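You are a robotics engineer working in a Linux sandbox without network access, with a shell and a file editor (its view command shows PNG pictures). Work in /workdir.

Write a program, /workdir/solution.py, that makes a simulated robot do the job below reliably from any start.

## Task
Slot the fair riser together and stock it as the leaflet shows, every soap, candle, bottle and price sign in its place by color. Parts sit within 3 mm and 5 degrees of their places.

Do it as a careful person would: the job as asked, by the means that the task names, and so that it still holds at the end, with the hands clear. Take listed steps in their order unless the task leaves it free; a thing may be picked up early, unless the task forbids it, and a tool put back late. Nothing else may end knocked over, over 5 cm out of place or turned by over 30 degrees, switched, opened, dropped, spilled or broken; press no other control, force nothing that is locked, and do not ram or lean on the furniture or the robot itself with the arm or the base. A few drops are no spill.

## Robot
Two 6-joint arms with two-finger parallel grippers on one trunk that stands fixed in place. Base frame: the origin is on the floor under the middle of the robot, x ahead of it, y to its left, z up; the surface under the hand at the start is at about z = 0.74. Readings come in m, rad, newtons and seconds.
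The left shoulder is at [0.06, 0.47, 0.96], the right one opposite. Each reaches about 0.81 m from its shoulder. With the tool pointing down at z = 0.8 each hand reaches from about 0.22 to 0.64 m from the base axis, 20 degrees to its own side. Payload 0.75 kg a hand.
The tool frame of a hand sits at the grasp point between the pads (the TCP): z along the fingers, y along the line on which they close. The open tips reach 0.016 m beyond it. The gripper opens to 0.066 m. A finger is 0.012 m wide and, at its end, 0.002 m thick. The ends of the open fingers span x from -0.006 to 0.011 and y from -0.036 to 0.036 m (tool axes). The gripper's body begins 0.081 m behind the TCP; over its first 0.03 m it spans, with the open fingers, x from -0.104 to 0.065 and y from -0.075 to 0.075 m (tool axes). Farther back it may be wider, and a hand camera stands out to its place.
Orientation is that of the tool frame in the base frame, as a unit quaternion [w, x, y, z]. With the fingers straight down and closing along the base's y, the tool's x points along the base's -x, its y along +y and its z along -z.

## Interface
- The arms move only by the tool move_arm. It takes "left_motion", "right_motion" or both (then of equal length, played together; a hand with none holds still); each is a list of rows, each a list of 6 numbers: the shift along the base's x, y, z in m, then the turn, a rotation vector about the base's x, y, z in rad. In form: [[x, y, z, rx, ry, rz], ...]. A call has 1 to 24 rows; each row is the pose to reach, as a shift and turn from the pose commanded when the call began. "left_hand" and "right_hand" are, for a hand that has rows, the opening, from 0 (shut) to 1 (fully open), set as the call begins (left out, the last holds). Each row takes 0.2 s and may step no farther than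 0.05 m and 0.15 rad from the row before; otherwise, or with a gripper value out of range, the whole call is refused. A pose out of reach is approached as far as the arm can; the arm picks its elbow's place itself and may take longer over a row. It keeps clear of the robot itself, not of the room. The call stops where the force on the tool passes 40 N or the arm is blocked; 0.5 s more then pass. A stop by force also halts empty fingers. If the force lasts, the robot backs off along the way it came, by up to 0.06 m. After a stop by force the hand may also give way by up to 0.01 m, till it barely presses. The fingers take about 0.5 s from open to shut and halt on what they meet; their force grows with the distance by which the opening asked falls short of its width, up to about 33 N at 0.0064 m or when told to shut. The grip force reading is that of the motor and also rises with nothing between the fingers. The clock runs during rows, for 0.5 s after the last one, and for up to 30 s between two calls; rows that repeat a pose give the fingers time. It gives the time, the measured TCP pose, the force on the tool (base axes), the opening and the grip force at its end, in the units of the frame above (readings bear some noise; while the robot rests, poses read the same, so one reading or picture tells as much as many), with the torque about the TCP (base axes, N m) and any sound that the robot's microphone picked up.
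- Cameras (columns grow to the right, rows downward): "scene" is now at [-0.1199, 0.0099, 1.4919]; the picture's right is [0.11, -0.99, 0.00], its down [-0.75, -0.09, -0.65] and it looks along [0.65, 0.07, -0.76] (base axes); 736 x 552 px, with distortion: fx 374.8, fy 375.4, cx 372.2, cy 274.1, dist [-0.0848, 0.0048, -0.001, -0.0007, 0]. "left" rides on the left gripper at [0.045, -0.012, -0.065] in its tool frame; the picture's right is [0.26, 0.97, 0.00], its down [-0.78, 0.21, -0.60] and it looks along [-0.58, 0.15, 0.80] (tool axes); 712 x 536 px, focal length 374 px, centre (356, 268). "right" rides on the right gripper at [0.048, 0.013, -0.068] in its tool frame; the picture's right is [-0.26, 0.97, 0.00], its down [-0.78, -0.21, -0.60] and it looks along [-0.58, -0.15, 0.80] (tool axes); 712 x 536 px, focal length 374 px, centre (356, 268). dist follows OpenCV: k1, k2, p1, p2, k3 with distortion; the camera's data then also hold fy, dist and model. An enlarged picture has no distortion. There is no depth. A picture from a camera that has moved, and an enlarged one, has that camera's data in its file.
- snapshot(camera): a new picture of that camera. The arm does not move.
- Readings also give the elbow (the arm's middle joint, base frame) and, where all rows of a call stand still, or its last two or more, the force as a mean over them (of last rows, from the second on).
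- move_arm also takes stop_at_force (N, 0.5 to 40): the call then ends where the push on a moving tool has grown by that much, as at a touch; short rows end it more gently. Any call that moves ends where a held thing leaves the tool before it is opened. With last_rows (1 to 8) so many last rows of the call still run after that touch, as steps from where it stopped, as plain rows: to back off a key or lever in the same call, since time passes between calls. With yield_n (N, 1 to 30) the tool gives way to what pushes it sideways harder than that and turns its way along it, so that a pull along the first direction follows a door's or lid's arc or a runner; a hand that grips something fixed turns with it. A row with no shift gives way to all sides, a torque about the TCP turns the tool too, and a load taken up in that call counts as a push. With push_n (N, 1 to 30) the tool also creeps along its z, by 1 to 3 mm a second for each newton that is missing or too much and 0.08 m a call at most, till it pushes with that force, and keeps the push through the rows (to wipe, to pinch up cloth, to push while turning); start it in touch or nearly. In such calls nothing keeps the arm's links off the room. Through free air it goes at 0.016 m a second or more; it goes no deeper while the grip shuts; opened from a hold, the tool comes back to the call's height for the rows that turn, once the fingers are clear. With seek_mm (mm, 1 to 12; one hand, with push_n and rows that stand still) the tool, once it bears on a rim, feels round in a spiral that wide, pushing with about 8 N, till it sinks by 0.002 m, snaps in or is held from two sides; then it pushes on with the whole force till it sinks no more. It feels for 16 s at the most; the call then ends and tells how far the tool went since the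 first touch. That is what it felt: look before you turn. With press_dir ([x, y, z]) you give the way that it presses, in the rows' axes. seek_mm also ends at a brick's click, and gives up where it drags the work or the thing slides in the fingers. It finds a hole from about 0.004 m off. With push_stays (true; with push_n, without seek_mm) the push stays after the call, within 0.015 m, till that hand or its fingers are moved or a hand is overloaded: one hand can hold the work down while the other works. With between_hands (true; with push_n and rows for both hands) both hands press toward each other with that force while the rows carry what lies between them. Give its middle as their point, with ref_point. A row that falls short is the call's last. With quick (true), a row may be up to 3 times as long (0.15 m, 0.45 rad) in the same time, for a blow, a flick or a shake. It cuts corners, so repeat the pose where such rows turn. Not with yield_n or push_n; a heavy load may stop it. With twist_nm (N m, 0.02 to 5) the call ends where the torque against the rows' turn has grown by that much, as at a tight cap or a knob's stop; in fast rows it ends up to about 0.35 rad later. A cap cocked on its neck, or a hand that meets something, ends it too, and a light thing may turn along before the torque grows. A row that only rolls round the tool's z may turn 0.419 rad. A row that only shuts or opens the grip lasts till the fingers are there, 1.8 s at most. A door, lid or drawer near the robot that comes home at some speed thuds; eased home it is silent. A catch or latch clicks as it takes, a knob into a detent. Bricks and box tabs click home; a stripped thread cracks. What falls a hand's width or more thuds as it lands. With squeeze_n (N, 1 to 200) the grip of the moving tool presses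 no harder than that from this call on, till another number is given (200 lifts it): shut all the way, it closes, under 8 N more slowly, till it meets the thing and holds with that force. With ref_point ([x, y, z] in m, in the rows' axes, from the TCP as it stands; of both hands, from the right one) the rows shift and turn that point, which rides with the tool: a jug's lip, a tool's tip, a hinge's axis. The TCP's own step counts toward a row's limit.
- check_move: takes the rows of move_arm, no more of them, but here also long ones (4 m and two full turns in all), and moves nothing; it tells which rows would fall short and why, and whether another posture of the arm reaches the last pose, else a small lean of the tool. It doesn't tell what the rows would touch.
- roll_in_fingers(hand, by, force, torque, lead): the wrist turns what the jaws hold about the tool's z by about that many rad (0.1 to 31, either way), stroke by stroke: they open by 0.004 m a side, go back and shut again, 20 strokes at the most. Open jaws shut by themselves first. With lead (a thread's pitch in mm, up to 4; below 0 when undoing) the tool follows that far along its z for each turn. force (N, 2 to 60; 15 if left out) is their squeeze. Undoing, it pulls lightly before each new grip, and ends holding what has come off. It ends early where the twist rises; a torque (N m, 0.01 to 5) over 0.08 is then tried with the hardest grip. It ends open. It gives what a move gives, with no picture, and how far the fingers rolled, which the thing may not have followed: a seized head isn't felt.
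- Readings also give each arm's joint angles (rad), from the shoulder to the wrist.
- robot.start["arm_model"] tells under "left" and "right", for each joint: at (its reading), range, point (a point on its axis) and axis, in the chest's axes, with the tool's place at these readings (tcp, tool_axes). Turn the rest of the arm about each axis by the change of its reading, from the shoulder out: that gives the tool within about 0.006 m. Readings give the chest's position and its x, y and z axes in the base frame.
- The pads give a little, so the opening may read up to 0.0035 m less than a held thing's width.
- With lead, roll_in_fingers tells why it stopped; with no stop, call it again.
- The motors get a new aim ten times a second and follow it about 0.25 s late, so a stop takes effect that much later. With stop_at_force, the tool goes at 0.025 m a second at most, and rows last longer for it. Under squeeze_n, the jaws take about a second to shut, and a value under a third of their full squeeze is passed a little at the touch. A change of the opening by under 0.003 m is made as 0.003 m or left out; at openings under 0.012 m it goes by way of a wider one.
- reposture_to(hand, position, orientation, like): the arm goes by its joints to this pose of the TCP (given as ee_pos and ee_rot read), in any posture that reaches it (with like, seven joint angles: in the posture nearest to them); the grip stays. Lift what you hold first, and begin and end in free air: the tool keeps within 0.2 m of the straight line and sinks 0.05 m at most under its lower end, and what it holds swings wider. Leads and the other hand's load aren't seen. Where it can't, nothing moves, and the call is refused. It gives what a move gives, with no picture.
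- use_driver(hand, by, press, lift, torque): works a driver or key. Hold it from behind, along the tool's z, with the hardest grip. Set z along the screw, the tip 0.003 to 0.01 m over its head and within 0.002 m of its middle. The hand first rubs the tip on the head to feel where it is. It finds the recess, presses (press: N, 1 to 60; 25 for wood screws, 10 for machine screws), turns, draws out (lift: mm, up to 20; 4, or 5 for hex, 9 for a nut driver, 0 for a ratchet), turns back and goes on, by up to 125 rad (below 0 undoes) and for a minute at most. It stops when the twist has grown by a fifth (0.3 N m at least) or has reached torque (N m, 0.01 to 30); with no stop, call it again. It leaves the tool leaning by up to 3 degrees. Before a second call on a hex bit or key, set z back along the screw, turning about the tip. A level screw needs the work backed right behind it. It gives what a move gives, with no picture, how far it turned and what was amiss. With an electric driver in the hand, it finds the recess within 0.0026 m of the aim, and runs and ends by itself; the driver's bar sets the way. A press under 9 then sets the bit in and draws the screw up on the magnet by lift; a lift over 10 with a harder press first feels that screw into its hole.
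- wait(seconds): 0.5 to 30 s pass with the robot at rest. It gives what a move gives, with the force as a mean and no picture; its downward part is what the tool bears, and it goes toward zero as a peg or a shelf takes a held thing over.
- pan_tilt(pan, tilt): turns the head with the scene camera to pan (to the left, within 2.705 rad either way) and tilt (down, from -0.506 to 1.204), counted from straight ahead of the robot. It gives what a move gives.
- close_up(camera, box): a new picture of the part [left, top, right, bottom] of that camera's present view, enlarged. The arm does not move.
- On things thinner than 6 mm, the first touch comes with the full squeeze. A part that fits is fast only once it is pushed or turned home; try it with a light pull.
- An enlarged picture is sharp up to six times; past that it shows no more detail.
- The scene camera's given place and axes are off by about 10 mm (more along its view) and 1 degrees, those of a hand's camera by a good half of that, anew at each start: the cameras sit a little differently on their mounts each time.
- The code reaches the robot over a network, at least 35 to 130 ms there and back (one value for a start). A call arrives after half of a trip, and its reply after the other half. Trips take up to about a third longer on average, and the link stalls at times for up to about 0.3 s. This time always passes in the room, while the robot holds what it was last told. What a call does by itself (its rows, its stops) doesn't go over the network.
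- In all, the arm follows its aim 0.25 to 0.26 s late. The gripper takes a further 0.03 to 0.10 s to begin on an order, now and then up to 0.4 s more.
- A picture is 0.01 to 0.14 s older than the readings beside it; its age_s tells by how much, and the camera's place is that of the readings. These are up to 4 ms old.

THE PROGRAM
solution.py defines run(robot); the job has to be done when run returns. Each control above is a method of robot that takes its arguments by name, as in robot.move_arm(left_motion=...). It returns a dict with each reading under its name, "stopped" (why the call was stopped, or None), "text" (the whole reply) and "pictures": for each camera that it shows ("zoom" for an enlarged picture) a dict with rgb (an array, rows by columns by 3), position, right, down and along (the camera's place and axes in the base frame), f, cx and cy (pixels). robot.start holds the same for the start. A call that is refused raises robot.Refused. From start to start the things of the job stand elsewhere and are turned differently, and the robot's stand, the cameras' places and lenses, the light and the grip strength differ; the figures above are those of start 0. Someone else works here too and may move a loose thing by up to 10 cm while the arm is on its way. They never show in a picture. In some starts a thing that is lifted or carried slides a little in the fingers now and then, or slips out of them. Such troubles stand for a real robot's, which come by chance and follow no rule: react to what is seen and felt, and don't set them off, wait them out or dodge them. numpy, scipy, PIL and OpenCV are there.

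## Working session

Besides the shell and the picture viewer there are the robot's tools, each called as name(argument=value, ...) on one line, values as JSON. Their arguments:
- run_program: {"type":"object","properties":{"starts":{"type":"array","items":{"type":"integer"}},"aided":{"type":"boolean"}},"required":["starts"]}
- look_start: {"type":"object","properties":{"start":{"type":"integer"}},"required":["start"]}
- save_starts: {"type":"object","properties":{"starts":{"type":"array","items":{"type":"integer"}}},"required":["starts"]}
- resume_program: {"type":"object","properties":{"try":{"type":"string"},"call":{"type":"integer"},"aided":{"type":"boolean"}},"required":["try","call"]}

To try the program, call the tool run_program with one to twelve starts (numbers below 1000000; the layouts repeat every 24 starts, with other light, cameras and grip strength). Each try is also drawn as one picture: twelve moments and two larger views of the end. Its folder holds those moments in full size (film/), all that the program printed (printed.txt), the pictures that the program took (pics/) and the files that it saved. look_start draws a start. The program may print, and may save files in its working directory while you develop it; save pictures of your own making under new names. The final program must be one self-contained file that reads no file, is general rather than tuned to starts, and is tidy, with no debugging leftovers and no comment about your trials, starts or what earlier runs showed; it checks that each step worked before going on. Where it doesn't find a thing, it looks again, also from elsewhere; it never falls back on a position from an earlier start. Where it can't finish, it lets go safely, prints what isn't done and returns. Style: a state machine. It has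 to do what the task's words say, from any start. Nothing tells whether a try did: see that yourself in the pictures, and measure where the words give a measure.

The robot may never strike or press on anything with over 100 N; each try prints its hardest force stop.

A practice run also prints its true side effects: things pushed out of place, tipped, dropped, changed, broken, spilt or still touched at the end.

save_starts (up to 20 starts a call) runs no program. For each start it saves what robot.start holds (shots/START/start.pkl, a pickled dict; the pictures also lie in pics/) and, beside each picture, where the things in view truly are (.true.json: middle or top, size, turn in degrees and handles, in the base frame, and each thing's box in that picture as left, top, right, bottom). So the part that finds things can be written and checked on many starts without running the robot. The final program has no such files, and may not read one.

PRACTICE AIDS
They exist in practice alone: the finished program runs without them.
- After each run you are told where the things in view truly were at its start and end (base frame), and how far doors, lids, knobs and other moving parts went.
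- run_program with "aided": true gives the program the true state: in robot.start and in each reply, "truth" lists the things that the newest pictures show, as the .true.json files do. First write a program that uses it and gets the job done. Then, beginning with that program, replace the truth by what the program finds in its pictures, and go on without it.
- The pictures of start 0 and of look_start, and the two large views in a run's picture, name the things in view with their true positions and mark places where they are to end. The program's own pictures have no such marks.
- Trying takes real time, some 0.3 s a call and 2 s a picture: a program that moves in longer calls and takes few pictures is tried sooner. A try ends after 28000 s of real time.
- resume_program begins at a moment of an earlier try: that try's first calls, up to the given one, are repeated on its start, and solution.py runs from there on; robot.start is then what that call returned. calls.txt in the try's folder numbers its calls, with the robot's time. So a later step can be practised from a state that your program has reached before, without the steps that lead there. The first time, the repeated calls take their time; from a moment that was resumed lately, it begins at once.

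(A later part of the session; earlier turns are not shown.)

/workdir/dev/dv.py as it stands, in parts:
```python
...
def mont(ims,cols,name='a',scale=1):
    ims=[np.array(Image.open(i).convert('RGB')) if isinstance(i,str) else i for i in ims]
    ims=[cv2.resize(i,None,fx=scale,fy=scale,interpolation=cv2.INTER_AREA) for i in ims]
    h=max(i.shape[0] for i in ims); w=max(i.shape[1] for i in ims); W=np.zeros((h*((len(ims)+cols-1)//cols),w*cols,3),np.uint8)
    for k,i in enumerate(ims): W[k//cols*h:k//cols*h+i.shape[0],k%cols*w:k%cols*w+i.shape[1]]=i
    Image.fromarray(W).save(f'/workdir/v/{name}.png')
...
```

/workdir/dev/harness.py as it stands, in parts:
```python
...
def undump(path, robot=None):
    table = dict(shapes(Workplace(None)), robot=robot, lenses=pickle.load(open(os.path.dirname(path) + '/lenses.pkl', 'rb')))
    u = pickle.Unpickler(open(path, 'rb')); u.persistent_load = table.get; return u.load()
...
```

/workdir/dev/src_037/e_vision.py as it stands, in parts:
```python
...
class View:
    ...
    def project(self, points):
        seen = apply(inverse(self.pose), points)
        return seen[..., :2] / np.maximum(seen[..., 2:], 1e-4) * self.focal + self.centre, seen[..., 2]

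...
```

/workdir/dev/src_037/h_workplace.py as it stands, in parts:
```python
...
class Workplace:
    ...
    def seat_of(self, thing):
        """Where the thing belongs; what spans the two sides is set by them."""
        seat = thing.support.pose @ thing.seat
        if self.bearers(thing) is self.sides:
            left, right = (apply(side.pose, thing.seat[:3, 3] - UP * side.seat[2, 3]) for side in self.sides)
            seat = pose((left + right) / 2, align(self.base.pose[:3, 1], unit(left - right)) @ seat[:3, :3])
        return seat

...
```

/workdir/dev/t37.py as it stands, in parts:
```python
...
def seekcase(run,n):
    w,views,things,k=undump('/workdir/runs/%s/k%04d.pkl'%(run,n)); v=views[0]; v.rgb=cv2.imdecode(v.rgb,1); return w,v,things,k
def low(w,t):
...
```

run_program(starts=[74,75,77,83,85,86,87,89,91,92,93,95])

```text
start 74: the program ran to its end; ended at 1436 s after 822 calls; force stops 0; side effects: none; picture: runs/037_start74/film.png
truly, at the start (base frame, m): riser base middle [0.513, 0.189, 0.756], turned -90.0 degrees; stepped side middle [0.48, -0.071, 0.861], turned 0.0 degrees; stepped side middle [0.48, -0.108, 0.861], turned 0.0 degrees; front rail middle [0.478, -0.001, 0.762], turned 0.0 degrees; header sign middle [0.478, -0.035, 0.777], turned 0.0 degrees; soap shelf middle [0.48, 0.487, 0.755], turned 0.0 degrees; pink guest soap middle [0.342, 0.09, 0.77], turned -3.0 degrees; green guest soap middle [0.339, 0.274, 0.77], turned -90.0 degrees; purple guest soap middle [0.338, 0.189, 0.77], turned -90.0 degrees; pink price sign middle [0.361, -0.166, 0.771], turned -90.0 degrees; candle shelf middle [0.47, 0.664, 0.751], turned -174.0 degrees; yellow travel candle middle [0.499, -0.224, 0.766], turned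 -90.0 degrees; red travel candle middle [0.57, -0.271, 0.762], turned -13.0 degrees; teal travel candle middle [0.414, -0.259, 0.764], turned -113.0 degrees; yellow price sign middle [0.325, -0.166, 0.771], turned -90.0 degrees; bottle shelf middle [0.479, 0.399, 0.755], turned 0.0 degrees
truly, at the end (base frame, m): riser base middle [0.513, 0.189, 0.756], turned -90.0 degrees; stepped side middle [0.513, 0.053, 0.865], turned 0.0 degrees; stepped side middle [0.514, 0.325, 0.865], turned 0.0 degrees; front rail middle [0.402, 0.189, 0.776], turned -90.0 degrees; header sign middle [0.624, 0.188, 0.964], turned -90.0 degrees; soap shelf middle [0.451, 0.189, 0.801], turned -90.0 degrees; pink guest soap middle [0.452, 0.283, 0.823], turned 90.0 degrees; green guest soap middle [0.451, 0.22, 0.823], turned 91.0 degrees; purple guest soap middle [0.452, 0.157, 0.823], turned 90.0 degrees; pink price sign middle [0.451, 0.093, 0.819], turned -91.0 degrees; candle shelf middle [0.514, 0.189, 0.837], turned -90.0 degrees; yellow travel candle middle [0.516, 0.283, 0.855], turned 82.0 degrees; red travel candle middle [0.516, 0.22, 0.855], turned 140.0 degrees; teal travel candle middle [0.514, 0.157, 0.855], turned 103.0 degrees; yellow price sign middle [0.514, 0.092, 0.855], turned 89.0 degrees; bottle shelf middle [0.579, 0.188, 0.873], turned -90.0 degrees
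seated 20

start 75: the program ran to its end; ended at 1367 s after 771 calls; force stops 0; side effects: none; picture: runs/037_start75/film.png
truly, at the start (base frame, m): riser base middle [0.499, 0.196, 0.756], turned -90.0 degrees; stepped side middle [0.468, -0.064, 0.861], turned 0.0 degrees; stepped side middle [0.468, -0.101, 0.861], turned 0.0 degrees; front rail middle [0.465, 0.006, 0.762], turned 0.0 degrees; header sign middle [0.465, -0.028, 0.777], turned 0.0 degrees; soap shelf middle [0.465, 0.494, 0.755], turned 0.0 degrees; pink guest soap middle [0.325, 0.111, 0.77], turned -90.0 degrees; green guest soap middle [0.311, 0.305, 0.77], turned 44.0 degrees; purple guest soap middle [0.305, 0.245, 0.77], turned 92.0 degrees; pink price sign middle [0.349, -0.159, 0.771], turned -90.0 degrees; candle shelf middle [0.465, 0.582, 0.755], turned 0.0 degrees; yellow travel candle middle [0.487, -0.217, 0.766], turned -90.0 degrees; red travel candle middle [0.549, -0.289, 0.757], turned -88.0 degrees; teal travel candle middle [0.408, -0.261, 0.762], turned 137.0 degrees; yellow price sign middle [0.313, -0.159, 0.771], turned -90.0 degrees; bottle shelf middle [0.465, 0.406, 0.755], turned 0.0 degrees
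truly, at the end (base frame, m): riser base middle [0.5, 0.196, 0.756], turned -90.0 degrees; stepped side middle [0.501, 0.332, 0.865], turned 0.0 degrees; stepped side middle [0.5, 0.06, 0.865], turned 0.0 degrees; front rail middle [0.389, 0.195, 0.776], turned -90.0 degrees; header sign middle [0.612, 0.196, 0.964], turned -90.0 degrees; soap shelf middle [0.438, 0.195, 0.801], turned -90.0 degrees; pink guest soap middle [0.439, 0.289, 0.823], turned -90.0 degrees; green guest soap middle [0.439, 0.226, 0.823], turned -90.0 degrees; purple guest soap middle [0.438, 0.163, 0.823], turned -90.0 degrees; pink price sign middle [0.437, 0.1, 0.819], turned -90.0 degrees; candle shelf middle [0.501, 0.195, 0.837], turned -90.0 degrees; yellow travel candle middle [0.502, 0.29, 0.855], turned 48.0 degrees; red travel candle middle [0.502, 0.227, 0.855], turned 58.0 degrees; teal travel candle middle [0.502, 0.163, 0.855], turned 67.0 degrees; yellow price sign middle [0.501, 0.1, 0.855], turned -90.0 degrees; bottle shelf middle [0.566, 0.195, 0.873], turned -90.0 degrees
seated 20

start 77: the program ran to its end; ended at 1272 s after 714 calls; force stops 0; side effects: none; picture: runs/037_start77/film.png
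truly, at the start (base frame, m): riser base middle [0.45, 0.146, 0.756], turned -90.0 degrees; stepped side middle [0.418, -0.114, 0.861], turned 0.0 degrees; stepped side middle [0.418, -0.151, 0.861], turned 0.0 degrees; front rail middle [0.415, -0.044, 0.762], turned 0.0 degrees; header sign middle [0.415, -0.078, 0.777], turned 0.0 degrees; soap shelf middle [0.395, 0.437, 0.755], turned 0.0 degrees; pink guest soap middle [0.275, 0.061, 0.77], turned -90.0 degrees; green guest soap middle [0.266, 0.222, 0.77], turned 16.0 degrees; purple guest soap middle [0.278, 0.129, 0.77], turned -124.0 degrees; pink price sign middle [0.299, -0.209, 0.771], turned -90.0 degrees; candle shelf middle [0.437, 0.61, 0.753], turned 29.0 degrees; yellow travel candle middle [0.431, -0.307, 0.763], turned 99.0 degrees; red travel candle middle [0.516, -0.291, 0.766], turned 55.0 degrees; teal travel candle middle [0.334, -0.344, 0.757], turned 134.0 degrees; yellow price sign middle [0.263, -0.209, 0.771], turned -90.0 degrees; bottle shelf middle [0.415, 0.356, 0.755], turned 0.0 degrees
truly, at the end (base frame, m): riser base middle [0.45, 0.146, 0.756], turned -90.0 degrees; stepped side middle [0.451, 0.282, 0.865], turned 0.0 degrees; stepped side middle [0.451, 0.01, 0.865], turned 0.0 degrees; front rail middle [0.34, 0.145, 0.776], turned -90.0 degrees; header sign middle [0.562, 0.146, 0.964], turned -90.0 degrees; soap shelf middle [0.388, 0.145, 0.801], turned -90.0 degrees; pink guest soap middle [0.389, 0.239, 0.823], turned -90.0 degrees; green guest soap middle [0.388, 0.177, 0.823], turned 90.0 degrees; purple guest soap middle [0.389, 0.113, 0.823], turned -90.0 degrees; pink price sign middle [0.389, 0.05, 0.819], turned 90.0 degrees; candle shelf middle [0.452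, 0.145, 0.837], turned -90.0 degrees; yellow travel candle middle [0.453, 0.24, 0.855], turned 72.0 degrees; red travel candle middle [0.452, 0.178, 0.855], turned 133.0 degrees; teal travel candle middle [0.452, 0.115, 0.855], turned -67.0 degrees; yellow price sign middle [0.451, 0.05, 0.855], turned 90.0 degrees; bottle shelf middle [0.516, 0.145, 0.873], turned -90.0 degrees
seated 20

start 83: the program ran to its end; ended at 1477 s after 844 calls; force stops 0; side effects: none; picture: runs/037_start83/film.png
truly, at the start (base frame, m): riser base middle [0.456, 0.18, 0.756], turned -91.0 degrees; stepped side middle [0.423, -0.08, 0.861], turned -1.0 degrees; stepped side middle [0.422, -0.117, 0.861], turned -1.0 degrees; front rail middle [0.42, -0.01, 0.762], turned -1.0 degrees; header sign middle [0.42, -0.044, 0.777], turned -1.0 degrees; soap shelf middle [0.424, 0.478, 0.755], turned -1.0 degrees; pink guest soap middle [0.261, 0.13, 0.77], turned -164.0 degrees; green guest soap middle [0.259, 0.302, 0.77], turned -178.0 degrees; purple guest soap middle [0.282, 0.182, 0.77], turned -91.0 degrees; pink price sign middle [0.303, -0.174, 0.771], turned -91.0 degrees; candle shelf middle [0.432, 0.589, 0.755], turned 14.0 degrees; yellow travel candle middle [0.44, -0.233, 0.766], turned -91.0 degrees; red travel candle middle [0.555, -0.258, 0.766], turned 24.0 degrees; teal travel candle middle [0.301, -0.347, 0.757], turned 31.0 degrees; yellow price sign middle [0.267, -0.173, 0.771], turned -91.0 degrees; bottle shelf middle [0.424, 0.39, 0.755], turned -1.0 degrees
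truly, at the end (base frame, m): riser base middle [0.457, 0.18, 0.756], turned -91.0 degrees; stepped side middle [0.456, 0.043, 0.865], turned -1.0 degrees; stepped side middle [0.459, 0.315, 0.865], turned -1.0 degrees; front rail middle [0.347, 0.181, 0.776], turned -91.0 degrees; header sign middle [0.568, 0.178, 0.964], turned -91.0 degrees; soap shelf middle [0.395, 0.18, 0.801], turned -91.0 degrees; pink guest soap middle [0.397, 0.274, 0.823], turned -91.0 degrees; green guest soap middle [0.396, 0.211, 0.823], turned 89.0 degrees; purple guest soap middle [0.395, 0.148, 0.823], turned 90.0 degrees; pink price sign middle [0.395, 0.084, 0.819], turned 90.0 degrees; candle shelf middle [0.459, 0.179, 0.837], turned -90.0 degrees; yellow travel candle middle [0.461, 0.273, 0.855], turned 3.0 degrees; red travel candle middle [0.46, 0.21, 0.855], turned 134.0 degrees; teal travel candle middle [0.459, 0.147, 0.855], turned -108.0 degrees; yellow price sign middle [0.458, 0.084, 0.855], turned 90.0 degrees; bottle shelf middle [0.523, 0.178, 0.873], turned -91.0 degrees
609 insert: the pink soap is not seen in the hand
615 bring: the pink soap is not seen in the hand
618 inspect: the pink soap is not seen in the hand
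623 bring: the pink soap is not seen in the hand
seated 20

start 85: the program ran to its end; ended at 1620 s after 897 calls; force stops 0; side effects: none; picture: runs/037_start85/film.png
truly, at the start (base frame, m): riser base middle [0.507, 0.2, 0.756], turned -91.0 degrees; stepped side middle [0.469, -0.059, 0.861], turned -1.0 degrees; stepped side middle [0.468, -0.096, 0.861], turned -1.0 degrees; front rail middle [0.468, 0.011, 0.762], turned -1.0 degrees; header sign middle [0.467, -0.023, 0.777], turned -1.0 degrees; soap shelf middle [0.48, 0.499, 0.755], turned -1.0 degrees; pink guest soap middle [0.322, 0.143, 0.77], turned 158.0 degrees; green guest soap middle [0.321, 0.268, 0.77], turned 165.0 degrees; purple guest soap middle [0.332, 0.205, 0.77], turned -91.0 degrees; pink price sign middle [0.348, -0.151, 0.771], turned -91.0 degrees; candle shelf middle [0.462, 0.652, 0.754], turned 153.0 degrees; yellow travel candle middle [0.509, -0.28, 0.757], turned 87.0 degrees; red travel candle middle [0.584, -0.294, 0.757], turned 172.0 degrees; teal travel candle middle [0.381, -0.285, 0.757], turned -87.0 degrees; yellow price sign middle [0.312, -0.15, 0.771], turned -91.0 degrees; bottle shelf middle [0.478, 0.411, 0.755], turned -1.0 degrees
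truly, at the end (base frame, m): riser base middle [0.507, 0.2, 0.756], turned -91.0 degrees; stepped side middle [0.512, 0.335, 0.865], turned -1.0 degrees; stepped side middle [0.505, 0.063, 0.865], turned -1.0 degrees; front rail middle [0.397, 0.202, 0.776], turned 88.0 degrees; header sign middle [0.619, 0.197, 0.964], turned -92.0 degrees; soap shelf middle [0.446, 0.201, 0.801], turned -91.0 degrees; pink guest soap middle [0.449, 0.295, 0.823], turned -92.0 degrees; green guest soap middle [0.447, 0.232, 0.823], turned 89.0 degrees; purple guest soap middle [0.446, 0.169, 0.823], turned 88.0 degrees; pink price sign middle [0.443, 0.106, 0.819], turned -91.0 degrees; candle shelf middle [0.509, 0.199, 0.837], turned -91.0 degrees; yellow travel candle middle [0.511, 0.293, 0.855], turned 147.0 degrees; red travel candle middle [0.511, 0.23, 0.855], turned -94.0 degrees; teal travel candle middle [0.509, 0.167, 0.855], turned -17.0 degrees; yellow price sign middle [0.507, 0.103, 0.855], turned -92.0 degrees; bottle shelf middle [0.574, 0.197, 0.873], turned -91.0 degrees
291 grasp: the left arm stopped: stopped in row 7 (left hand): the held thing left the tool; the commanded pose is now the measured one
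371 set_down: the right arm stopped: stopped in row 6 (right hand): the held thing left the tool; the commanded pose is now the measured one
395 grasp: the blue bottle has slipped: the fingers are 26 mm apart
seated 20

start 86: the program ran to its end; ended at 1508 s after 860 calls; force stops 0; side effects: none; picture: runs/037_start86/film.png
truly, at the start (base frame, m): riser base middle [0.443, 0.163, 0.756], turned -89.0 degrees; stepped side middle [0.417, -0.098, 0.861], turned 1.0 degrees; stepped side middle [0.417, -0.135, 0.861], turned 1.0 degrees; front rail middle [0.412, -0.028, 0.762], turned 1.0 degrees; header sign middle [0.413, -0.062, 0.777], turned 1.0 degrees; soap shelf middle [0.403, 0.46, 0.755], turned 1.0 degrees; pink guest soap middle [0.276, 0.045, 0.77], turned -78.0 degrees; green guest soap middle [0.268, 0.283, 0.77], turned 83.0 degrees; purple guest soap middle [0.268, 0.178, 0.77], turned -86.0 degrees; pink price sign middle [0.299, -0.195, 0.771], turned -89.0 degrees; candle shelf middle [0.402, 0.548, 0.755], turned 1.0 degrees; yellow travel candle middle [0.452, -0.288, 0.763], turned 166.0 degrees; red travel candle middle [0.584, -0.246, 0.766], turned 90.0 degrees; teal travel candle middle [0.356, -0.317, 0.757], turned -10.0 degrees; yellow price sign middle [0.263, -0.196, 0.771], turned -89.0 degrees; bottle shelf middle [0.405, 0.372, 0.755], turned 1.0 degrees
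truly, at the end (base frame, m): riser base middle [0.444, 0.163, 0.756], turned -89.0 degrees; stepped side middle [0.442, 0.298, 0.865], turned 1.0 degrees; stepped side middle [0.447, 0.026, 0.865], turned 1.0 degrees; front rail middle [0.333, 0.16, 0.776], turned -89.0 degrees; header sign middle [0.555, 0.164, 0.964], turned -89.0 degrees; soap shelf middle [0.382, 0.162, 0.801], turned -89.0 degrees; pink guest soap middle [0.381, 0.256, 0.823], turned -89.0 degrees; green guest soap middle [0.382, 0.193, 0.823], turned 91.0 degrees; purple guest soap middle [0.384, 0.13, 0.823], turned -89.0 degrees; pink price sign middle [0.384, 0.067, 0.819], turned 91.0 degrees; candle shelf middle [0.446, 0.162, 0.837], turned -89.0 degrees; yellow travel candle middle [0.445, 0.256, 0.855], turned 73.0 degrees; red travel candle middle [0.446, 0.193, 0.855], turned 176.0 degrees; teal travel candle middle [0.446, 0.131, 0.855], turned -144.0 degrees; yellow price sign middle [0.448, 0.065, 0.855], turned 91.0 degrees; bottle shelf middle [0.51, 0.163, 0.873], turned -89.0 degrees
806 plan: no way to take the yellow sign
seated 20

start 87: the program ran to its end; ended at 1612 s after 870 calls; force stops 0; side effects: none; picture: runs/037_start87/film.png
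truly, at the start (base frame, m): riser base middle [0.5, 0.146, 0.756], turned -90.0 degrees; stepped side middle [0.468, -0.114, 0.861], turned 0.0 degrees; stepped side middle [0.468, -0.151, 0.861], turned 0.0 degrees; front rail middle [0.465, -0.044, 0.762], turned 0.0 degrees; header sign middle [0.465, -0.078, 0.777], turned 0.0 degrees; soap shelf middle [0.465, 0.444, 0.755], turned 0.0 degrees; pink guest soap middle [0.325, 0.061, 0.77], turned -90.0 degrees; green guest soap middle [0.314, 0.282, 0.77], turned -19.0 degrees; purple guest soap middle [0.304, 0.191, 0.77], turned 166.0 degrees; pink price sign middle [0.349, -0.209, 0.771], turned -90.0 degrees; candle shelf middle [0.465, 0.532, 0.755], turned 0.0 degrees; yellow travel candle middle [0.477, -0.305, 0.763], turned -133.0 degrees; red travel candle middle [0.557, -0.282, 0.766], turned -7.0 degrees; teal travel candle middle [0.401, -0.309, 0.762], turned -84.0 degrees; yellow price sign middle [0.313, -0.209, 0.771], turned -90.0 degrees; bottle shelf middle [0.465, 0.356, 0.755], turned 0.0 degrees
truly, at the end (base frame, m): riser base middle [0.5, 0.146, 0.756], turned -90.0 degrees; stepped side middle [0.5, 0.281, 0.865], turned 0.0 degrees; stepped side middle [0.501, 0.01, 0.865], turned 0.0 degrees; front rail middle [0.389, 0.145, 0.776], turned 90.0 degrees; header sign middle [0.612, 0.146, 0.964], turned -90.0 degrees; soap shelf middle [0.437, 0.145, 0.801], turned -90.0 degrees; pink guest soap middle [0.437, 0.24, 0.823], turned -90.0 degrees; green guest soap middle [0.438, 0.176, 0.823], turned -90.0 degrees; purple guest soap middle [0.437, 0.114, 0.823], turned 90.0 degrees; pink price sign middle [0.437, 0.05, 0.819], turned 90.0 degrees; candle shelf middle [0.501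, 0.146, 0.837], turned -90.0 degrees; yellow travel candle middle [0.503, 0.24, 0.855], turned -6.0 degrees; red travel candle middle [0.502, 0.177, 0.855], turned 73.0 degrees; teal travel candle middle [0.501, 0.115, 0.855], turned 38.0 degrees; yellow price sign middle [0.502, 0.051, 0.855], turned 90.0 degrees; bottle shelf middle [0.566, 0.146, 0.873], turned -90.0 degrees
666 release: the green soap has not stayed in its place
seated 20

start 89: the program ran to its end; ended at 2048 s after 1096 calls; force stops 0; side effects: none; picture: runs/037_start89/film.png
truly, at the start (base frame, m): riser base middle [0.45, 0.046, 0.756], turned -90.0 degrees; stepped side middle [0.418, -0.214, 0.861], turned 0.0 degrees; stepped side middle [0.418, -0.251, 0.861], turned 0.0 degrees; front rail middle [0.415, -0.144, 0.762], turned 0.0 degrees; header sign middle [0.415, -0.178, 0.777], turned 0.0 degrees; soap shelf middle [0.415, 0.344, 0.755], turned 0.0 degrees; pink guest soap middle [0.246, -0.016, 0.77], turned -55.0 degrees; green guest soap middle [0.224, 0.124, 0.765], turned -179.0 degrees; purple guest soap middle [0.275, 0.046, 0.77], turned -90.0 degrees; pink price sign middle [0.299, -0.309, 0.771], turned -90.0 degrees; candle shelf middle [0.405, 0.517, 0.746], turned -180.0 degrees; yellow travel candle middle [0.437, -0.367, 0.766], turned -90.0 degrees; red travel candle middle [0.545, -0.383, 0.766], turned -50.0 degrees; teal travel candle middle [0.358, -0.414, 0.761], turned 76.0 degrees; yellow price sign middle [0.263, -0.309, 0.771], turned -90.0 degrees; bottle shelf middle [0.415, 0.256, 0.755], turned 0.0 degrees
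truly, at the end (base frame, m): riser base middle [0.449, 0.046, 0.756], turned -90.0 degrees; stepped side middle [0.45, 0.183, 0.865], turned 0.0 degrees; stepped side middle [0.451, -0.089, 0.865], turned 0.0 degrees; front rail middle [0.339, 0.046, 0.776], turned 90.0 degrees; header sign middle [0.561, 0.047, 0.964], turned 90.0 degrees; soap shelf middle [0.387, 0.047, 0.801], turned -90.0 degrees; pink guest soap middle [0.387, 0.141, 0.823], turned 90.0 degrees; green guest soap middle [0.387, 0.078, 0.823], turned -90.0 degrees; purple guest soap middle [0.387, 0.017, 0.823], turned -89.0 degrees; pink price sign middle [0.387, -0.048, 0.819], turned -90.0 degrees; candle shelf middle [0.451, 0.047, 0.837], turned -90.0 degrees; yellow travel candle middle [0.45, 0.143, 0.855], turned 38.0 degrees; red travel candle middle [0.45, 0.08, 0.855], turned 30.0 degrees; teal travel candle middle [0.451, 0.016, 0.855], turned -149.0 degrees; yellow price sign middle [0.451, -0.048, 0.855], turned 90.0 degrees; bottle shelf middle [0.515, 0.047, 0.873], turned -90.0 degrees
237 withdraw: the left side does not go in
366 grasp: the left arm stopped: stopped in row 6 (left hand): the held thing left the tool; the commanded pose is now the measured one
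1016 release: the pink sign has not stayed in its place
1059 locate: the pink sign is not found
seated 20

start 91: the program ran to its end; ended at 3687 s after 1690 calls; force stops 0; side effects: none; picture: runs/037_start91/film.png
truly, at the start (base frame, m): riser base middle [0.449, 0.146, 0.756], turned -90.0 degrees; stepped side middle [0.418, -0.114, 0.861], turned 0.0 degrees; stepped side middle [0.418, -0.151, 0.861], turned 0.0 degrees; front rail middle [0.415, -0.044, 0.762], turned 0.0 degrees; header sign middle [0.415, -0.078, 0.777], turned 0.0 degrees; soap shelf middle [0.415, 0.444, 0.755], turned 0.0 degrees; pink guest soap middle [0.278, 0.086, 0.77], turned 36.0 degrees; green guest soap middle [0.275, 0.231, 0.77], turned -90.0 degrees; purple guest soap middle [0.26, 0.165, 0.77], turned 100.0 degrees; pink price sign middle [0.299, -0.209, 0.771], turned -90.0 degrees; candle shelf middle [0.373, 0.57, 0.755], turned -15.0 degrees; yellow travel candle middle [0.424, -0.347, 0.757], turned 21.0 degrees; red travel candle middle [0.596, -0.343, 0.757], turned 175.0 degrees; teal travel candle middle [0.332, -0.28, 0.766], turned -96.0 degrees; yellow price sign middle [0.263, -0.209, 0.771], turned -90.0 degrees; bottle shelf middle [0.415, 0.356, 0.755], turned 0.0 degrees
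truly, at the end (base frame, m): riser base middle [0.452, 0.147, 0.756], turned -90.0 degrees; stepped side middle [0.452, 0.283, 0.865], turned 0.0 degrees; stepped side middle [0.454, 0.011, 0.865], turned 0.0 degrees; front rail middle [0.342, 0.146, 0.776], turned -90.0 degrees; header sign middle [0.564, 0.148, 0.964], turned -90.0 degrees; soap shelf middle [0.39, 0.146, 0.801], turned -90.0 degrees; pink guest soap middle [0.39, 0.241, 0.823], turned -90.0 degrees; green guest soap middle [0.391, 0.178, 0.823], turned -90.0 degrees; purple guest soap middle [0.392, 0.114, 0.823], turned 90.0 degrees; pink price sign middle [0.391, 0.051, 0.819], turned 90.0 degrees; candle shelf middle [0.454, 0.146, 0.837], turned -90.0 degrees; yellow travel candle middle [0.455, 0.241, 0.855], turned 173.0 degrees; red travel candle middle [0.454, 0.178, 0.855], turned -112.0 degrees; teal travel candle middle [0.454, 0.116, 0.855], turned 140.0 degrees; yellow price sign middle [0.455, 0.049, 0.855], turned -90.0 degrees; bottle shelf middle [0.518, 0.147, 0.873], turned -90.0 degrees
785 locate: the yellow sign is not found
832 locate: the yellow sign is not found
1065 withdraw: the yellow sign does not go in
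1215 withdraw: the yellow sign does not go in
1333 align: the yellow sign is not seen in the hand
1520 withdraw: the yellow sign does not go in
1527 approach: the yellow sign is not seen in the other hand
1534 approach: the yellow sign is not seen in the other hand
1630 plan: no way to take the yellow sign
seated 20

start 92: the program ran to its end; ended at 1411 s after 783 calls; force stops 0; side effects: none; picture: runs/037_start92/film.png
truly, at the start (base frame, m): riser base middle [0.5, 0.196, 0.756], turned -90.0 degrees; stepped side middle [0.468, -0.064, 0.861], turned 0.0 degrees; stepped side middle [0.468, -0.101, 0.861], turned 0.0 degrees; front rail middle [0.465, 0.006, 0.762], turned 0.0 degrees; header sign middle [0.465, -0.028, 0.777], turned 0.0 degrees; soap shelf middle [0.465, 0.494, 0.755], turned 0.0 degrees; pink guest soap middle [0.303, 0.126, 0.77], turned 41.0 degrees; green guest soap middle [0.325, 0.281, 0.77], turned -90.0 degrees; purple guest soap middle [0.308, 0.213, 0.77], turned -97.0 degrees; pink price sign middle [0.349, -0.159, 0.771], turned -90.0 degrees; candle shelf middle [0.425, 0.654, 0.753], turned -158.0 degrees; yellow travel candle middle [0.509, -0.298, 0.757], turned -134.0 degrees; red travel candle middle [0.625, -0.298, 0.757], turned -54.0 degrees; teal travel candle middle [0.431, -0.283, 0.757], turned 90.0 degrees; yellow price sign middle [0.313, -0.159, 0.771], turned -90.0 degrees; bottle shelf middle [0.465, 0.406, 0.755], turned 0.0 degrees
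truly, at the end (base frame, m): riser base middle [0.5, 0.196, 0.756], turned -90.0 degrees; stepped side middle [0.501, 0.331, 0.865], turned 0.0 degrees; stepped side middle [0.501, 0.059, 0.865], turned 0.0 degrees; front rail middle [0.39, 0.195, 0.776], turned -90.0 degrees; header sign middle [0.612, 0.196, 0.964], turned -90.0 degrees; soap shelf middle [0.438, 0.195, 0.801], turned -90.0 degrees; pink guest soap middle [0.439, 0.289, 0.823], turned -90.0 degrees; green guest soap middle [0.439, 0.227, 0.823], turned -90.0 degrees; purple guest soap middle [0.438, 0.163, 0.823], turned 91.0 degrees; pink price sign middle [0.437, 0.1, 0.819], turned -90.0 degrees; candle shelf middle [0.502, 0.195, 0.837], turned -90.0 degrees; yellow travel candle middle [0.503, 0.289, 0.855], turned 0.0 degrees; red travel candle middle [0.502, 0.226, 0.855], turned 39.0 degrees; teal travel candle middle [0.502, 0.163, 0.855], turned -121.0 degrees; yellow price sign middle [0.502, 0.098, 0.855], turned 90.0 degrees; bottle shelf middle [0.566, 0.195, 0.873], turned -90.0 degrees
seated 20

start 93: the program ran to its end; ended at 1596 s after 891 calls; force stops 0; side effects: none; picture: runs/037_start93/film.png
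truly, at the start (base frame, m): riser base middle [0.45, 0.096, 0.756], turned -90.0 degrees; stepped side middle [0.418, -0.164, 0.861], turned 0.0 degrees; stepped side middle [0.418, -0.201, 0.861], turned 0.0 degrees; front rail middle [0.415, -0.094, 0.762], turned 0.0 degrees; header sign middle [0.415, -0.128, 0.777], turned 0.0 degrees; soap shelf middle [0.415, 0.394, 0.755], turned 0.0 degrees; pink guest soap middle [0.269, 0.028, 0.77], turned 131.0 degrees; green guest soap middle [0.248, 0.178, 0.77], turned -129.0 degrees; purple guest soap middle [0.252, 0.115, 0.77], turned -38.0 degrees; pink price sign middle [0.299, -0.259, 0.771], turned -90.0 degrees; candle shelf middle [0.415, 0.482, 0.755], turned 0.0 degrees; yellow travel candle middle [0.47, -0.394, 0.757], turned -22.0 degrees; red travel candle middle [0.575, -0.401, 0.757], turned 106.0 degrees; teal travel candle middle [0.359, -0.317, 0.766], turned -90.0 degrees; yellow price sign middle [0.263, -0.259, 0.771], turned -90.0 degrees; bottle shelf middle [0.415, 0.306, 0.755], turned 0.0 degrees
truly, at the end (base frame, m): riser base middle [0.45, 0.096, 0.756], turned -90.0 degrees; stepped side middle [0.45, 0.232, 0.865], turned 0.0 degrees; stepped side middle [0.451, -0.04, 0.865], turned 0.0 degrees; front rail middle [0.339, 0.096, 0.776], turned 90.0 degrees; header sign middle [0.561, 0.096, 0.964], turned -90.0 degrees; soap shelf middle [0.388, 0.096, 0.801], turned -90.0 degrees; pink guest soap middle [0.388, 0.19, 0.823], turned -90.0 degrees; green guest soap middle [0.387, 0.128, 0.823], turned 90.0 degrees; purple guest soap middle [0.388, 0.064, 0.823], turned -90.0 degrees; pink price sign middle [0.388, 0.001, 0.819], turned 90.0 degrees; candle shelf middle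 [0.451, 0.096, 0.837], turned -90.0 degrees; yellow travel candle middle [0.452, 0.191, 0.855], turned 131.0 degrees; red travel candle middle [0.451, 0.129, 0.855], turned -164.0 degrees; teal travel candle middle [0.451, 0.066, 0.855], turned 163.0 degrees; yellow price sign middle [0.451, 0.001, 0.855], turned 90.0 degrees; bottle shelf middle [0.516, 0.096, 0.873], turned -90.0 degrees
680 plan: no way to take the orange bottle
719 approach: the orange bottle is not where it was
761 plan: no way to take the orange bottle
796 locate: the orange bottle is not found
seated 20

start 95: the program ran to its end; ended at 1744 s after 955 calls; force stops 0; side effects: none; picture: runs/037_start95/film.png
truly, at the start (base frame, m): riser base middle [0.45, 0.146, 0.756], turned -90.0 degrees; stepped side middle [0.418, -0.114, 0.861], turned 0.0 degrees; stepped side middle [0.418, -0.151, 0.861], turned 0.0 degrees; front rail middle [0.415, -0.044, 0.762], turned 0.0 degrees; header sign middle [0.415, -0.078, 0.777], turned 0.0 degrees; soap shelf middle [0.415, 0.444, 0.755], turned 0.0 degrees; pink guest soap middle [0.257, 0.094, 0.77], turned -173.0 degrees; green guest soap middle [0.249, 0.251, 0.77], turned 103.0 degrees; purple guest soap middle [0.269, 0.171, 0.77], turned 130.0 degrees; pink price sign middle [0.299, -0.209, 0.771], turned -90.0 degrees; candle shelf middle [0.369, 0.602, 0.754], turned 24.0 degrees; yellow travel candle middle [0.437, -0.267, 0.766], turned -90.0 degrees; red travel candle middle [0.543, -0.251, 0.766], turned 64.0 degrees; teal travel candle middle [0.353, -0.309, 0.762], turned 61.0 degrees; yellow price sign middle [0.263, -0.209, 0.771], turned -90.0 degrees; bottle shelf middle [0.415, 0.356, 0.755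], turned 0.0 degrees
truly, at the end (base frame, m): riser base middle [0.45, 0.146, 0.756], turned -90.0 degrees; stepped side middle [0.451, 0.282, 0.865], turned 0.0 degrees; stepped side middle [0.451, 0.01, 0.865], turned 0.0 degrees; front rail middle [0.339, 0.145, 0.776], turned 90.0 degrees; header sign middle [0.561, 0.146, 0.964], turned -90.0 degrees; soap shelf middle [0.387, 0.145, 0.801], turned -90.0 degrees; pink guest soap middle [0.389, 0.239, 0.823], turned 90.0 degrees; green guest soap middle [0.388, 0.177, 0.823], turned 90.0 degrees; purple guest soap middle [0.388, 0.114, 0.823], turned 90.0 degrees; pink price sign middle [0.387, 0.05, 0.819], turned 90.0 degrees; candle shelf middle [0.452, 0.146, 0.837], turned -90.0 degrees; yellow travel candle middle [0.453, 0.24, 0.855], turned 76.0 degrees; red travel candle middle [0.452, 0.178, 0.855], turned 131.0 degrees; teal travel candle middle [0.452, 0.116, 0.855], turned -163.0 degrees; yellow price sign middle [0.452, 0.049, 0.855], turned 90.0 degrees; bottle shelf middle [0.516, 0.146, 0.873], turned -90.0 degrees
188 approach: the bottle shelf is not where it was
752 locate: the yellow sign is not found
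769 plan: no way to take the yellow sign
836 locate: the yellow sign is not found
878 locate: the yellow sign is not found
seated 20
```

```bash
cd /workdir/dev; cat ends.py; python ends.py 037
```

```text
from dv import *
import re
ims=[]
for d in sorted(glob.glob('/workdir/runs/%s_start*'%sys.argv[1]),key=lambda d:int(d.split('start')[1])):
    if len(sys.argv)>2 and d.split('start')[1] not in sys.argv[2:]: continue
    f=sorted(glob.glob(d+'/k*.pkl'))[-1]; w,views,things,k=undump(f); v=views[0]; v.rgb=cv2.imdecode(v.rgb,1)
    u=v.project(apply(w.base.pose,[[0,0,0.11]]))[0][0].astype(int); im=np.pad(v.rgb,((300,300),(300,300),(0,0)))[u[1]+300-170:u[1]+300+190,u[0]+300-210:u[0]+300+210].copy()
    cv2.putText(im,d.split('start')[1],(5,25),0,0.8,(255,0,255),2); ims.append(im)
mont(ims,4,scale=0.85)
```

View /workdir/v/a.png

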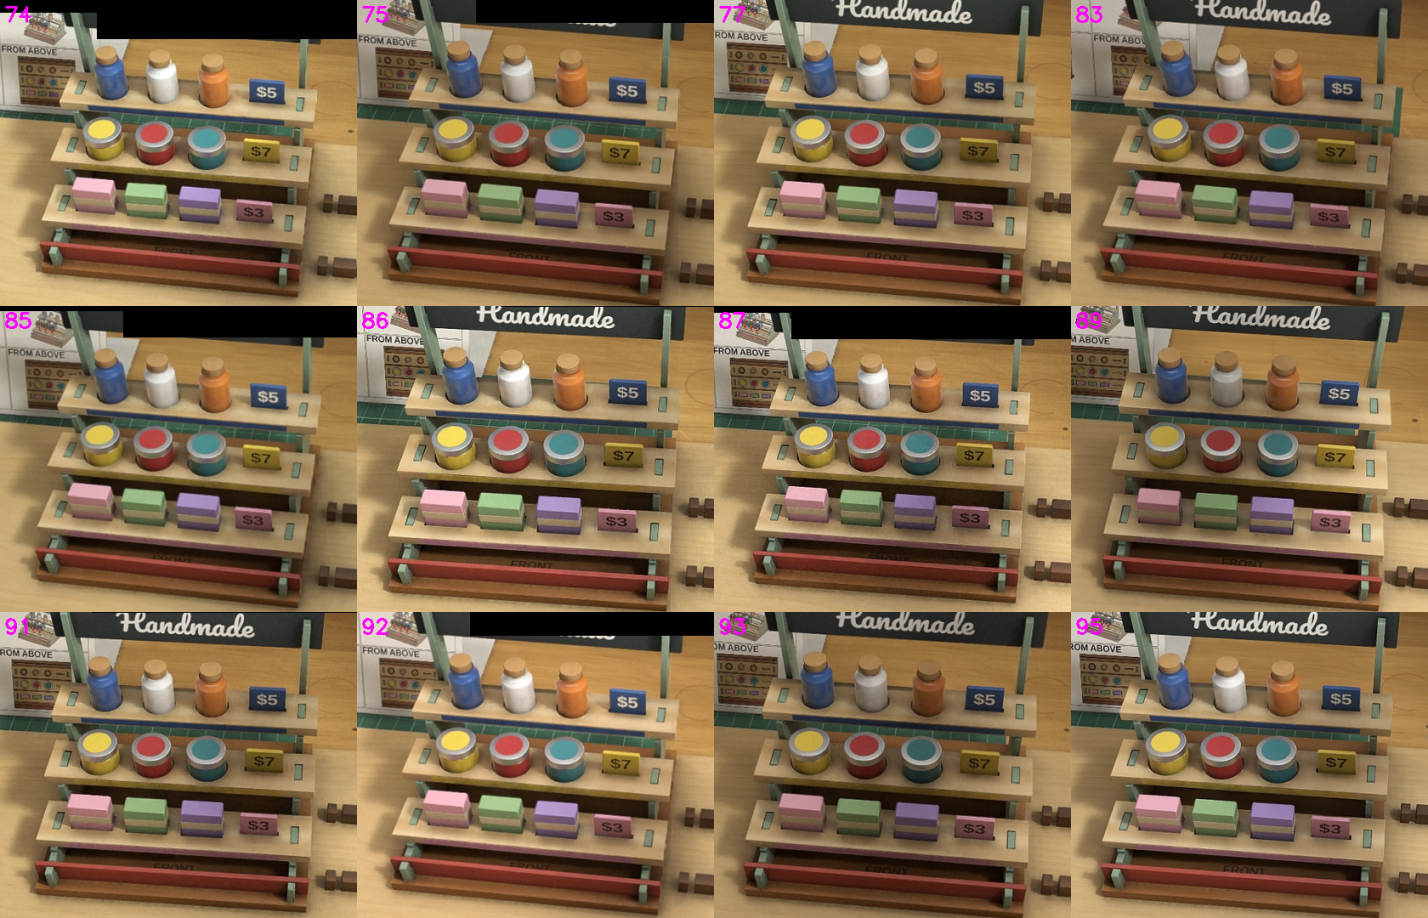

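```bash
cd /workdir/dev; cat ex.sh; W=170 bash ex.sh 037_start91 735 900 | head -90
```

```text
#!/bin/bash
# ex.sh run_start from to [grep -v pattern]
awk -F'[][ ]+' -v a=$2 -v b=$3 '$2>=a && $2<=b' /workdir/runs/$1/log.txt | grep -v "letters\|CHOOSE\|${4:-zzzz}" | sed 's/ cpu.*//; s/observe \([0-9.]*\)s/obs/; s/  */ /g; s/(the readings.*//; s/; the commanded.*//' | cut -c1-${W:-170}
[ 735 1332] obs q0.78 n1 S:0.80/549 key 0.83/29 r:0.82/226 key 0.79/40 yellow sign(0.1 -0.0 0.3 |-0.1 0.1 0.3)
[ 735 1332] to seat (0.0 0.9 0.9 |0.3 -0.0 0.4) misfit 0.94
[ 735 1332] RELEASE yellow sign right 
[ 737 1336] move r 9 (-1.6 0.5 0.9 |0.2 0.1 -0.1) F [14.7, 14.7, -2.1] w 11.9
[ 739 1336] obs q0.80 n1 S:0.82/633 key 0.85/46 r:0.81/378 key 0.88/41 yellow sign(-0.6 0.8 0.9 |0.1 1.4 0.3) base(0.1 -0.1 -0.1 |-0.0 -0.0 -0.1)
[ 739 1336] to seat (-0.7 1.0 1.0 |0.1 1.4 0.4) misfit 0.98
[ 739 1336] REVIEW yellow sign right 
[ 740 1341] move r 1 (0.7 0.2 0.1 |0.3 -0.1 0.2) F [5.1, 5.6, 6.6] w 11.9
[ 743 1341] obs q0.75 n1 S:0.84/782 
[ 743 1341] seek yesi 0.25 LY MOVED 14
[ 743 1341] LOCATE yellow sign right 
[ 744 1347] move l 1 (-1.8 0.8 -1.0 |0.2 0.0 -0.3) F [-0.7, 0.7, 3.7] w 49.0
[ 746 1348] obs q0.71 n1 l:0.71/383 left(1.8 3.3 -0.9 |0.0 0.1 -0.0)
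[ 746 1348] seek yesi 0.00 GONE
[ 747 1352] move l 1 (1.9 0.5 -1.2 |0.1 -0.0 0.1) F [-6.8, 5.9, -1.3] w 65.9
[ 748 1352] obs q0.75 n1 l:0.76/478 left(0.0 1.4 -0.9 |0.3 0.1 0.2)
[ 748 1352] seek yesi 0.00 GONE
[ 749 1356] move l 1 (-1.6 1.6 1.6 |-0.1 -0.1 0.1) F [7.7, -1.9, 6.3] w 65.9
[ 750 1360] move r 1 (-1.4 -0.6 -1.1 |0.2 0.1 0.3) F [1.5, 1.1, 3.7] w 11.9
[ 752 1361] obs q0.61 n12 r:0.61/300 right(-0.7 0.0 -0.4 |-0.1 -0.0 0.2)
[ 752 1361] seek yesi 0.00 GONE
[ 753 1366] move r 1 (-1.4 0.2 -0.1 |0.0 0.1 0.1) F [-0.2, 0.9, -4.6] w 65.9
[ 754 1369] move l 1 (-1.1 -1.6 0.3 |0.1 -0.1 -0.2) F [1.5, -0.6, 4.6] w 65.9
[ 755 1369] obs q0.75 n1 l:0.76/425 left(-0.7 -1.2 -0.0 |-0.3 -0.2 -0.1)
[ 755 1369] seek yesi 0.08 LY
[ 756 1373] move l 1 (-0.8 -0.0 -3.0 |-0.0 0.1 -0.2) F [2.1, -0.5, -4.8] w 65.9
[ 757 1378] move r 1 (1.7 -0.1 0.7 |0.2 -0.1 -0.2) F [-14.5, -7.2, 3.1] w 65.9
[ 758 1378] obs q0.73 n1 r:0.73/250 right(-0.6 -0.7 -2.5 |-0.1 -0.0 -0.2)
[ 759 1382] move r 3 (-0.5 -1.8 0.8 |-0.3 -0.0 0.1) F [11.0, 8.7, -4.5] w 65.9
[ 760 1382] obs q0.64 n1 r:0.64/171 right(-0.1 0.4 0.7 |0.1 0.0 0.1)
[ 761 1386] move r 1 (1.5 -1.0 -2.6 |-0.2 0.3 -0.0) F [-11.3, -6.2, 1.8] w 65.9
[ 762 1386] obs q0.67 n12 r:0.67/169 right(0.5 0.9 0.6 |-0.1 -0.5 -0.3)
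[ 763 1391] move r 1 (-0.8 -0.4 1.2 |0.3 -0.2 -0.0) F [6.5, 4.8, 6.7] w 65.9
[ 764 1394] move l 1 (0.6 -0.6 1.5 |0.1 0.1 0.3) F [2.0, 0.3, 5.6] w 65.9
[ 765 1394] obs q0.69 n1 l:0.69/312 left(-0.9 1.3 -2.2 |0.2 0.3 -0.2)
[ 766 1397] move l 1 (0.7 -1.8 -0.8 |-0.1 0.1 -0.4) F [1.5, 0.1, -5.6] w 65.9
[ 767 1400] move r 1 (0.1 -0.9 1.6 |-0.3 -0.1 0.0) F [-9.8, -3.3, 0.5] w 65.9
[ 768 1400] obs q0.75 n1 r:0.80/69 right(-0.7 -0.5 0.6 |-0.4 -0.0 0.1)
[ 769 1403] move r 1 (-1.3 1.3 0.2 |0.0 -0.0 -0.1) F [2.5, 1.1, -2.4] w 65.9
[ 770 1406] move l 1 (2.7 -1.0 -1.4 |-0.1 -0.3 0.3) F [1.9, -0.7, 5.0] w 65.9
[ 771 1406] obs q0.67 n1 l:0.67/267 left(-0.4 0.5 -0.1 |0.1 0.2 -0.1)
[ 772 1412] move l 3 (-0.0 -0.4 -0.1 |0.0 0.1 -0.0) F [-9.1, -0.7, 2.7] w 65.9
[ 773 1412] obs q0.72 n1 l:0.72/17 
[ 774 1415] move l 1 (0.9 -1.6 2.3 |0.1 0.0 -0.1) F [1.0, 0.1, -6.8] w 65.9
[ 775 1418] move r 1 (0.7 0.4 0.1 |-0.1 -0.4 -0.2) F [1.6, 0.0, 4.1] w 65.9
[ 776 1418] obs q0.69 n1 r:0.69/128 right(1.4 -1.5 -0.1 |0.2 0.3 -0.1)
[ 777 1421] move r 1 (-1.0 -0.2 -2.3 |0.1 -0.0 -0.1) F [-8.2, -1.2, 2.4] w 65.9
[ 778 1421] obs q0.75 n1 r:0.92/20 
[ 779 1425] move r 1 (1.8 -1.7 -0.7 |-0.1 0.4 -0.3) F [1.3, -0.7, -4.9] w 65.9
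[ 780 1428] move l 1 (-3.4 1.6 1.6 |-0.2 -0.1 0.1) F [1.2, -0.2, 5.0] w 65.9
[ 781 1428] obs q0.75 n1 l:0.80/27 left(-0.6 -0.9 -1.1 |-0.2 0.2 0.1)
[ 782 1432] move l 1 (-0.8 0.4 0.3 |-0.2 0.0 0.3) F [9.6, 2.4, -3.7] w 65.9
[ 783 1432] obs q0.75 n1 l:0.86/43 left(0.1 -0.6 -0.6 |-0.2 -0.1 0.1)
[ 784 1435] move l 1 (-0.5 -0.2 -3.9 |-0.1 0.2 0.0) F [-8.0, -2.6, 1.6] w 65.9
[ 785 1435] obs q0.68 n1 l:0.68/21 left(0.0 -0.9 -0.2 |-0.2 0.1 0.0)
[ 785 1435] PRINT locate: the yellow sign is not found
[ 785 1435] RECOVER yellow sign right 
[ 785 1435] REVIEW yellow sign right 
[ 786 1438] move l 1 (-0.3 -0.5 -1.0 |0.2 0.1 -0.2) F [1.0, 0.1, -6.6] w 65.9
[ 789 1438] obs q0.75 n1 S:0.84/795 
[ 789 1438] seek yesi 0.26 LY MOVED 75
[ 789 1438] LOCATE yellow sign right 
[ 790 1444] move l 1 (0.4 -0.8 2.0 |-0.3 -0.3 -0.2) F [-12.2, 12.3, -3.9] w 65.9
[ 791 1444] obs q0.75 n1 l:0.80/477 left(2.9 1.8 5.4 |-0.3 -0.5 0.4)
[ 791 1444] seek yesi 0.10 LY MOVED 9
[ 792 1448] move l 1 (-0.9 2.4 0.3 |0.0 -0.1 -0.0) F [8.3, -1.4, 6.5] w 65.9
[ 794 1456] move r 1 (-1.7 1.4 0.5 |0.1 -0.0 0.1) F [0.0, 2.3, 3.0] w 65.9
[ 795 1456] obs q0.75 n1 r:0.79/679 right(0.0 -0.0 2.3 |0.5 -0.1 -0.3)
[ 795 1456] seek yesi 0.14 LY MOVED 20
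[ 797 1465] move r 3 (0.1 0.4 0.2 |-0.2 -0.1 0.3) F [12.3, 10.2, -3.3] w 65.9
[ 798 1465] obs q0.66 n1 r:0.66/479 right(-0.5 -0.2 -0.9 |0.0 0.4 0.3) base(0.4 -0.0 -0.1 |-0.0 -0.1 -0.0)
[ 798 1465] seek yesi 0.00 GONE
[ 799 1469] move r 1 (-1.8 -2.0 -0.8 |0.1 -0.3 0.1) F [1.0, 1.3, -4.6] w 65.9
[ 800 1472] move l 1 (-1.0 1.0 -1.9 |0.1 -0.1 0.0) F [1.1, -0.9, 4.9] w 65.9
[ 801 1472] obs q0.72 n1 l:0.72/332 left(-1.1 -1.0 -0.2 |-0.1 -0.1 -0.4)
[ 801 1472] seek yesi 0.08 LY
[ 802 1478] move l 3 (-1.1 1.1 1.2 |0.0 -0.2 0.2) F [7.9, -1.6, 4.5] w 65.9
[ 803 1480] move r 1 (0.7 2.1 -1.0 |-0.1 0.2 -0.1) F [0.9, 0.8, 3.4] w 65.9
[ 804 1480] obs q0.73 n1 r:0.73/500 right(1.2 0.6 -0.1 |-0.0 -0.3 -0.1)
[ 804 1480] seek yesi 0.11 LY MOVED 364
[ 806 1488] move r 3 (0.4 0.2 -1.1 |-0.1 0.2 0.2) F [-19.8, -8.4, 3.0] w 65.9
[ 807 1488] obs q0.72 n1 r:0.72/361 right(-0.8 -1.5 -2.5 |-0.3 0.2 0.0)
[ 807 1488] seek yesi 0.00 GONE
[ 808 1496] move r 1 (0.1 -0.1 -1.0 |-0.1 -0.1 -0.2) F [11.4, 5.1, -3.9] w 65.9
[ 809 1496] obs q0.75 n1 r:0.78/38 right(0.4 0.2 0.8 |0.0 -0.1 0.0)
[ 809 1496] seek yesi 0.00 GONE
[ 810 1499] move r 1 (-1.8 -1.4 0.7 |-0.1 0.1 0.0) F [6.5, 4.0, 6.1] w 65.9
[ 811 1502] move l 1 (2.5 0.1 -0.8 |-0.2 0.4 0.1) F [-1.7, 0.6, 4.2] w 65.9
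[ 812 1502] obs q0.72 n7 l:0.72/231 left(-0.7 3.1 -2.6 |0.2 -0.0 -0.3)
[ 812 1502] seek yesi 0.00 GONE
```

```bash
cd /workdir/dev; ls ../runs/037_start91 | grep -E "^[ofk]07(39|43|46|48|89|91)"; cat t37.py; cat > t43.py <<'E'
# crop round a thing in saved seek pictures: t43.py name run:n ...
from dv import *
ims=[]
for a in sys.argv[2:]:
    run,n=a.split(':'); w,views,things,k=undump('/workdir/runs/%s/k%04d.pkl'%(run,int(n))); v=views[0]; v.rgb=cv2.imdecode(v.rgb,1)
    t=[t for t in w.things if t.name==sys.argv[1]][0]; c=w.seat_of(t)[:3,3] if os.environ.get('SEAT') or t.pose is None else t.centre
    u,z=v.project(c[None]); u=u[0].astype(int); r=int(float(os.environ.get('R',0.07))*v.focal/z[0])
    im=np.pad(v.rgb,((900,900),(900,900),(0,0)))[u[1]+900-r:u[1]+900+r,u[0]+900-r:u[0]+900+r]
    im=cv2.resize(im,(380,380),interpolation=cv2.INTER_CUBIC); cv2.putText(im,a[9:],(5,25),0,0.8,(255,0,255),2); ims.append(im)
mont(ims,3)
E
SEAT=1 python t43.py "yellow sign" 037_start91:743 037_start91:746 037_start91:748 037_start91:789 037_start91:791 037_start91:795
```

```text
f0739.pkl
f0743.pkl
f0746.pkl
f0748.pkl
f0789.pkl
f0791.pkl
k0743.pkl
k0746.pkl
k0748.pkl
k0789.pkl
k0791.pkl
o0739_obs.jpg
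o0743_obs.jpg
o0743_seek.jpg
o0746_obs.jpg
o0746_seek.jpg
o0748_obs.jpg
o0748_seek.jpg
o0789_obs.jpg
o0789_seek.jpg
o0791_obs.jpg
o0791_seek.jpg
from dv import *
def seekcase(run,n):
    w,views,things,k=undump('/workdir/runs/%s/k%04d.pkl'%(run,n)); v=views[0]; v.rgb=cv2.imdecode(v.rgb,1); return w,v,things,k
def low(w,t):
    p=apply(t.pose,t.shape.probes); return (p[:,2]-Ground(w.bench,w.known(but=t)).height(p)).min()*1e3
if sys.argv[0].endswith('t37.py'):
  for a in sys.argv[2:]:
    run,n=a.split(':'); w,v,things,k=seekcase(run,int(n)); t=[t for t in things if t.name==sys.argv[1]][0]
    w.seek(v,things,**k); print(a,'%.2f'%t.mark,t.pose is not None and ((t.centre*1e3).round(1),t.pose[:3,2],'low %.1f'%low(w,t),np.sqrt(np.diag(t.doubt))/np.repeat([MM,DEG],3)))
```

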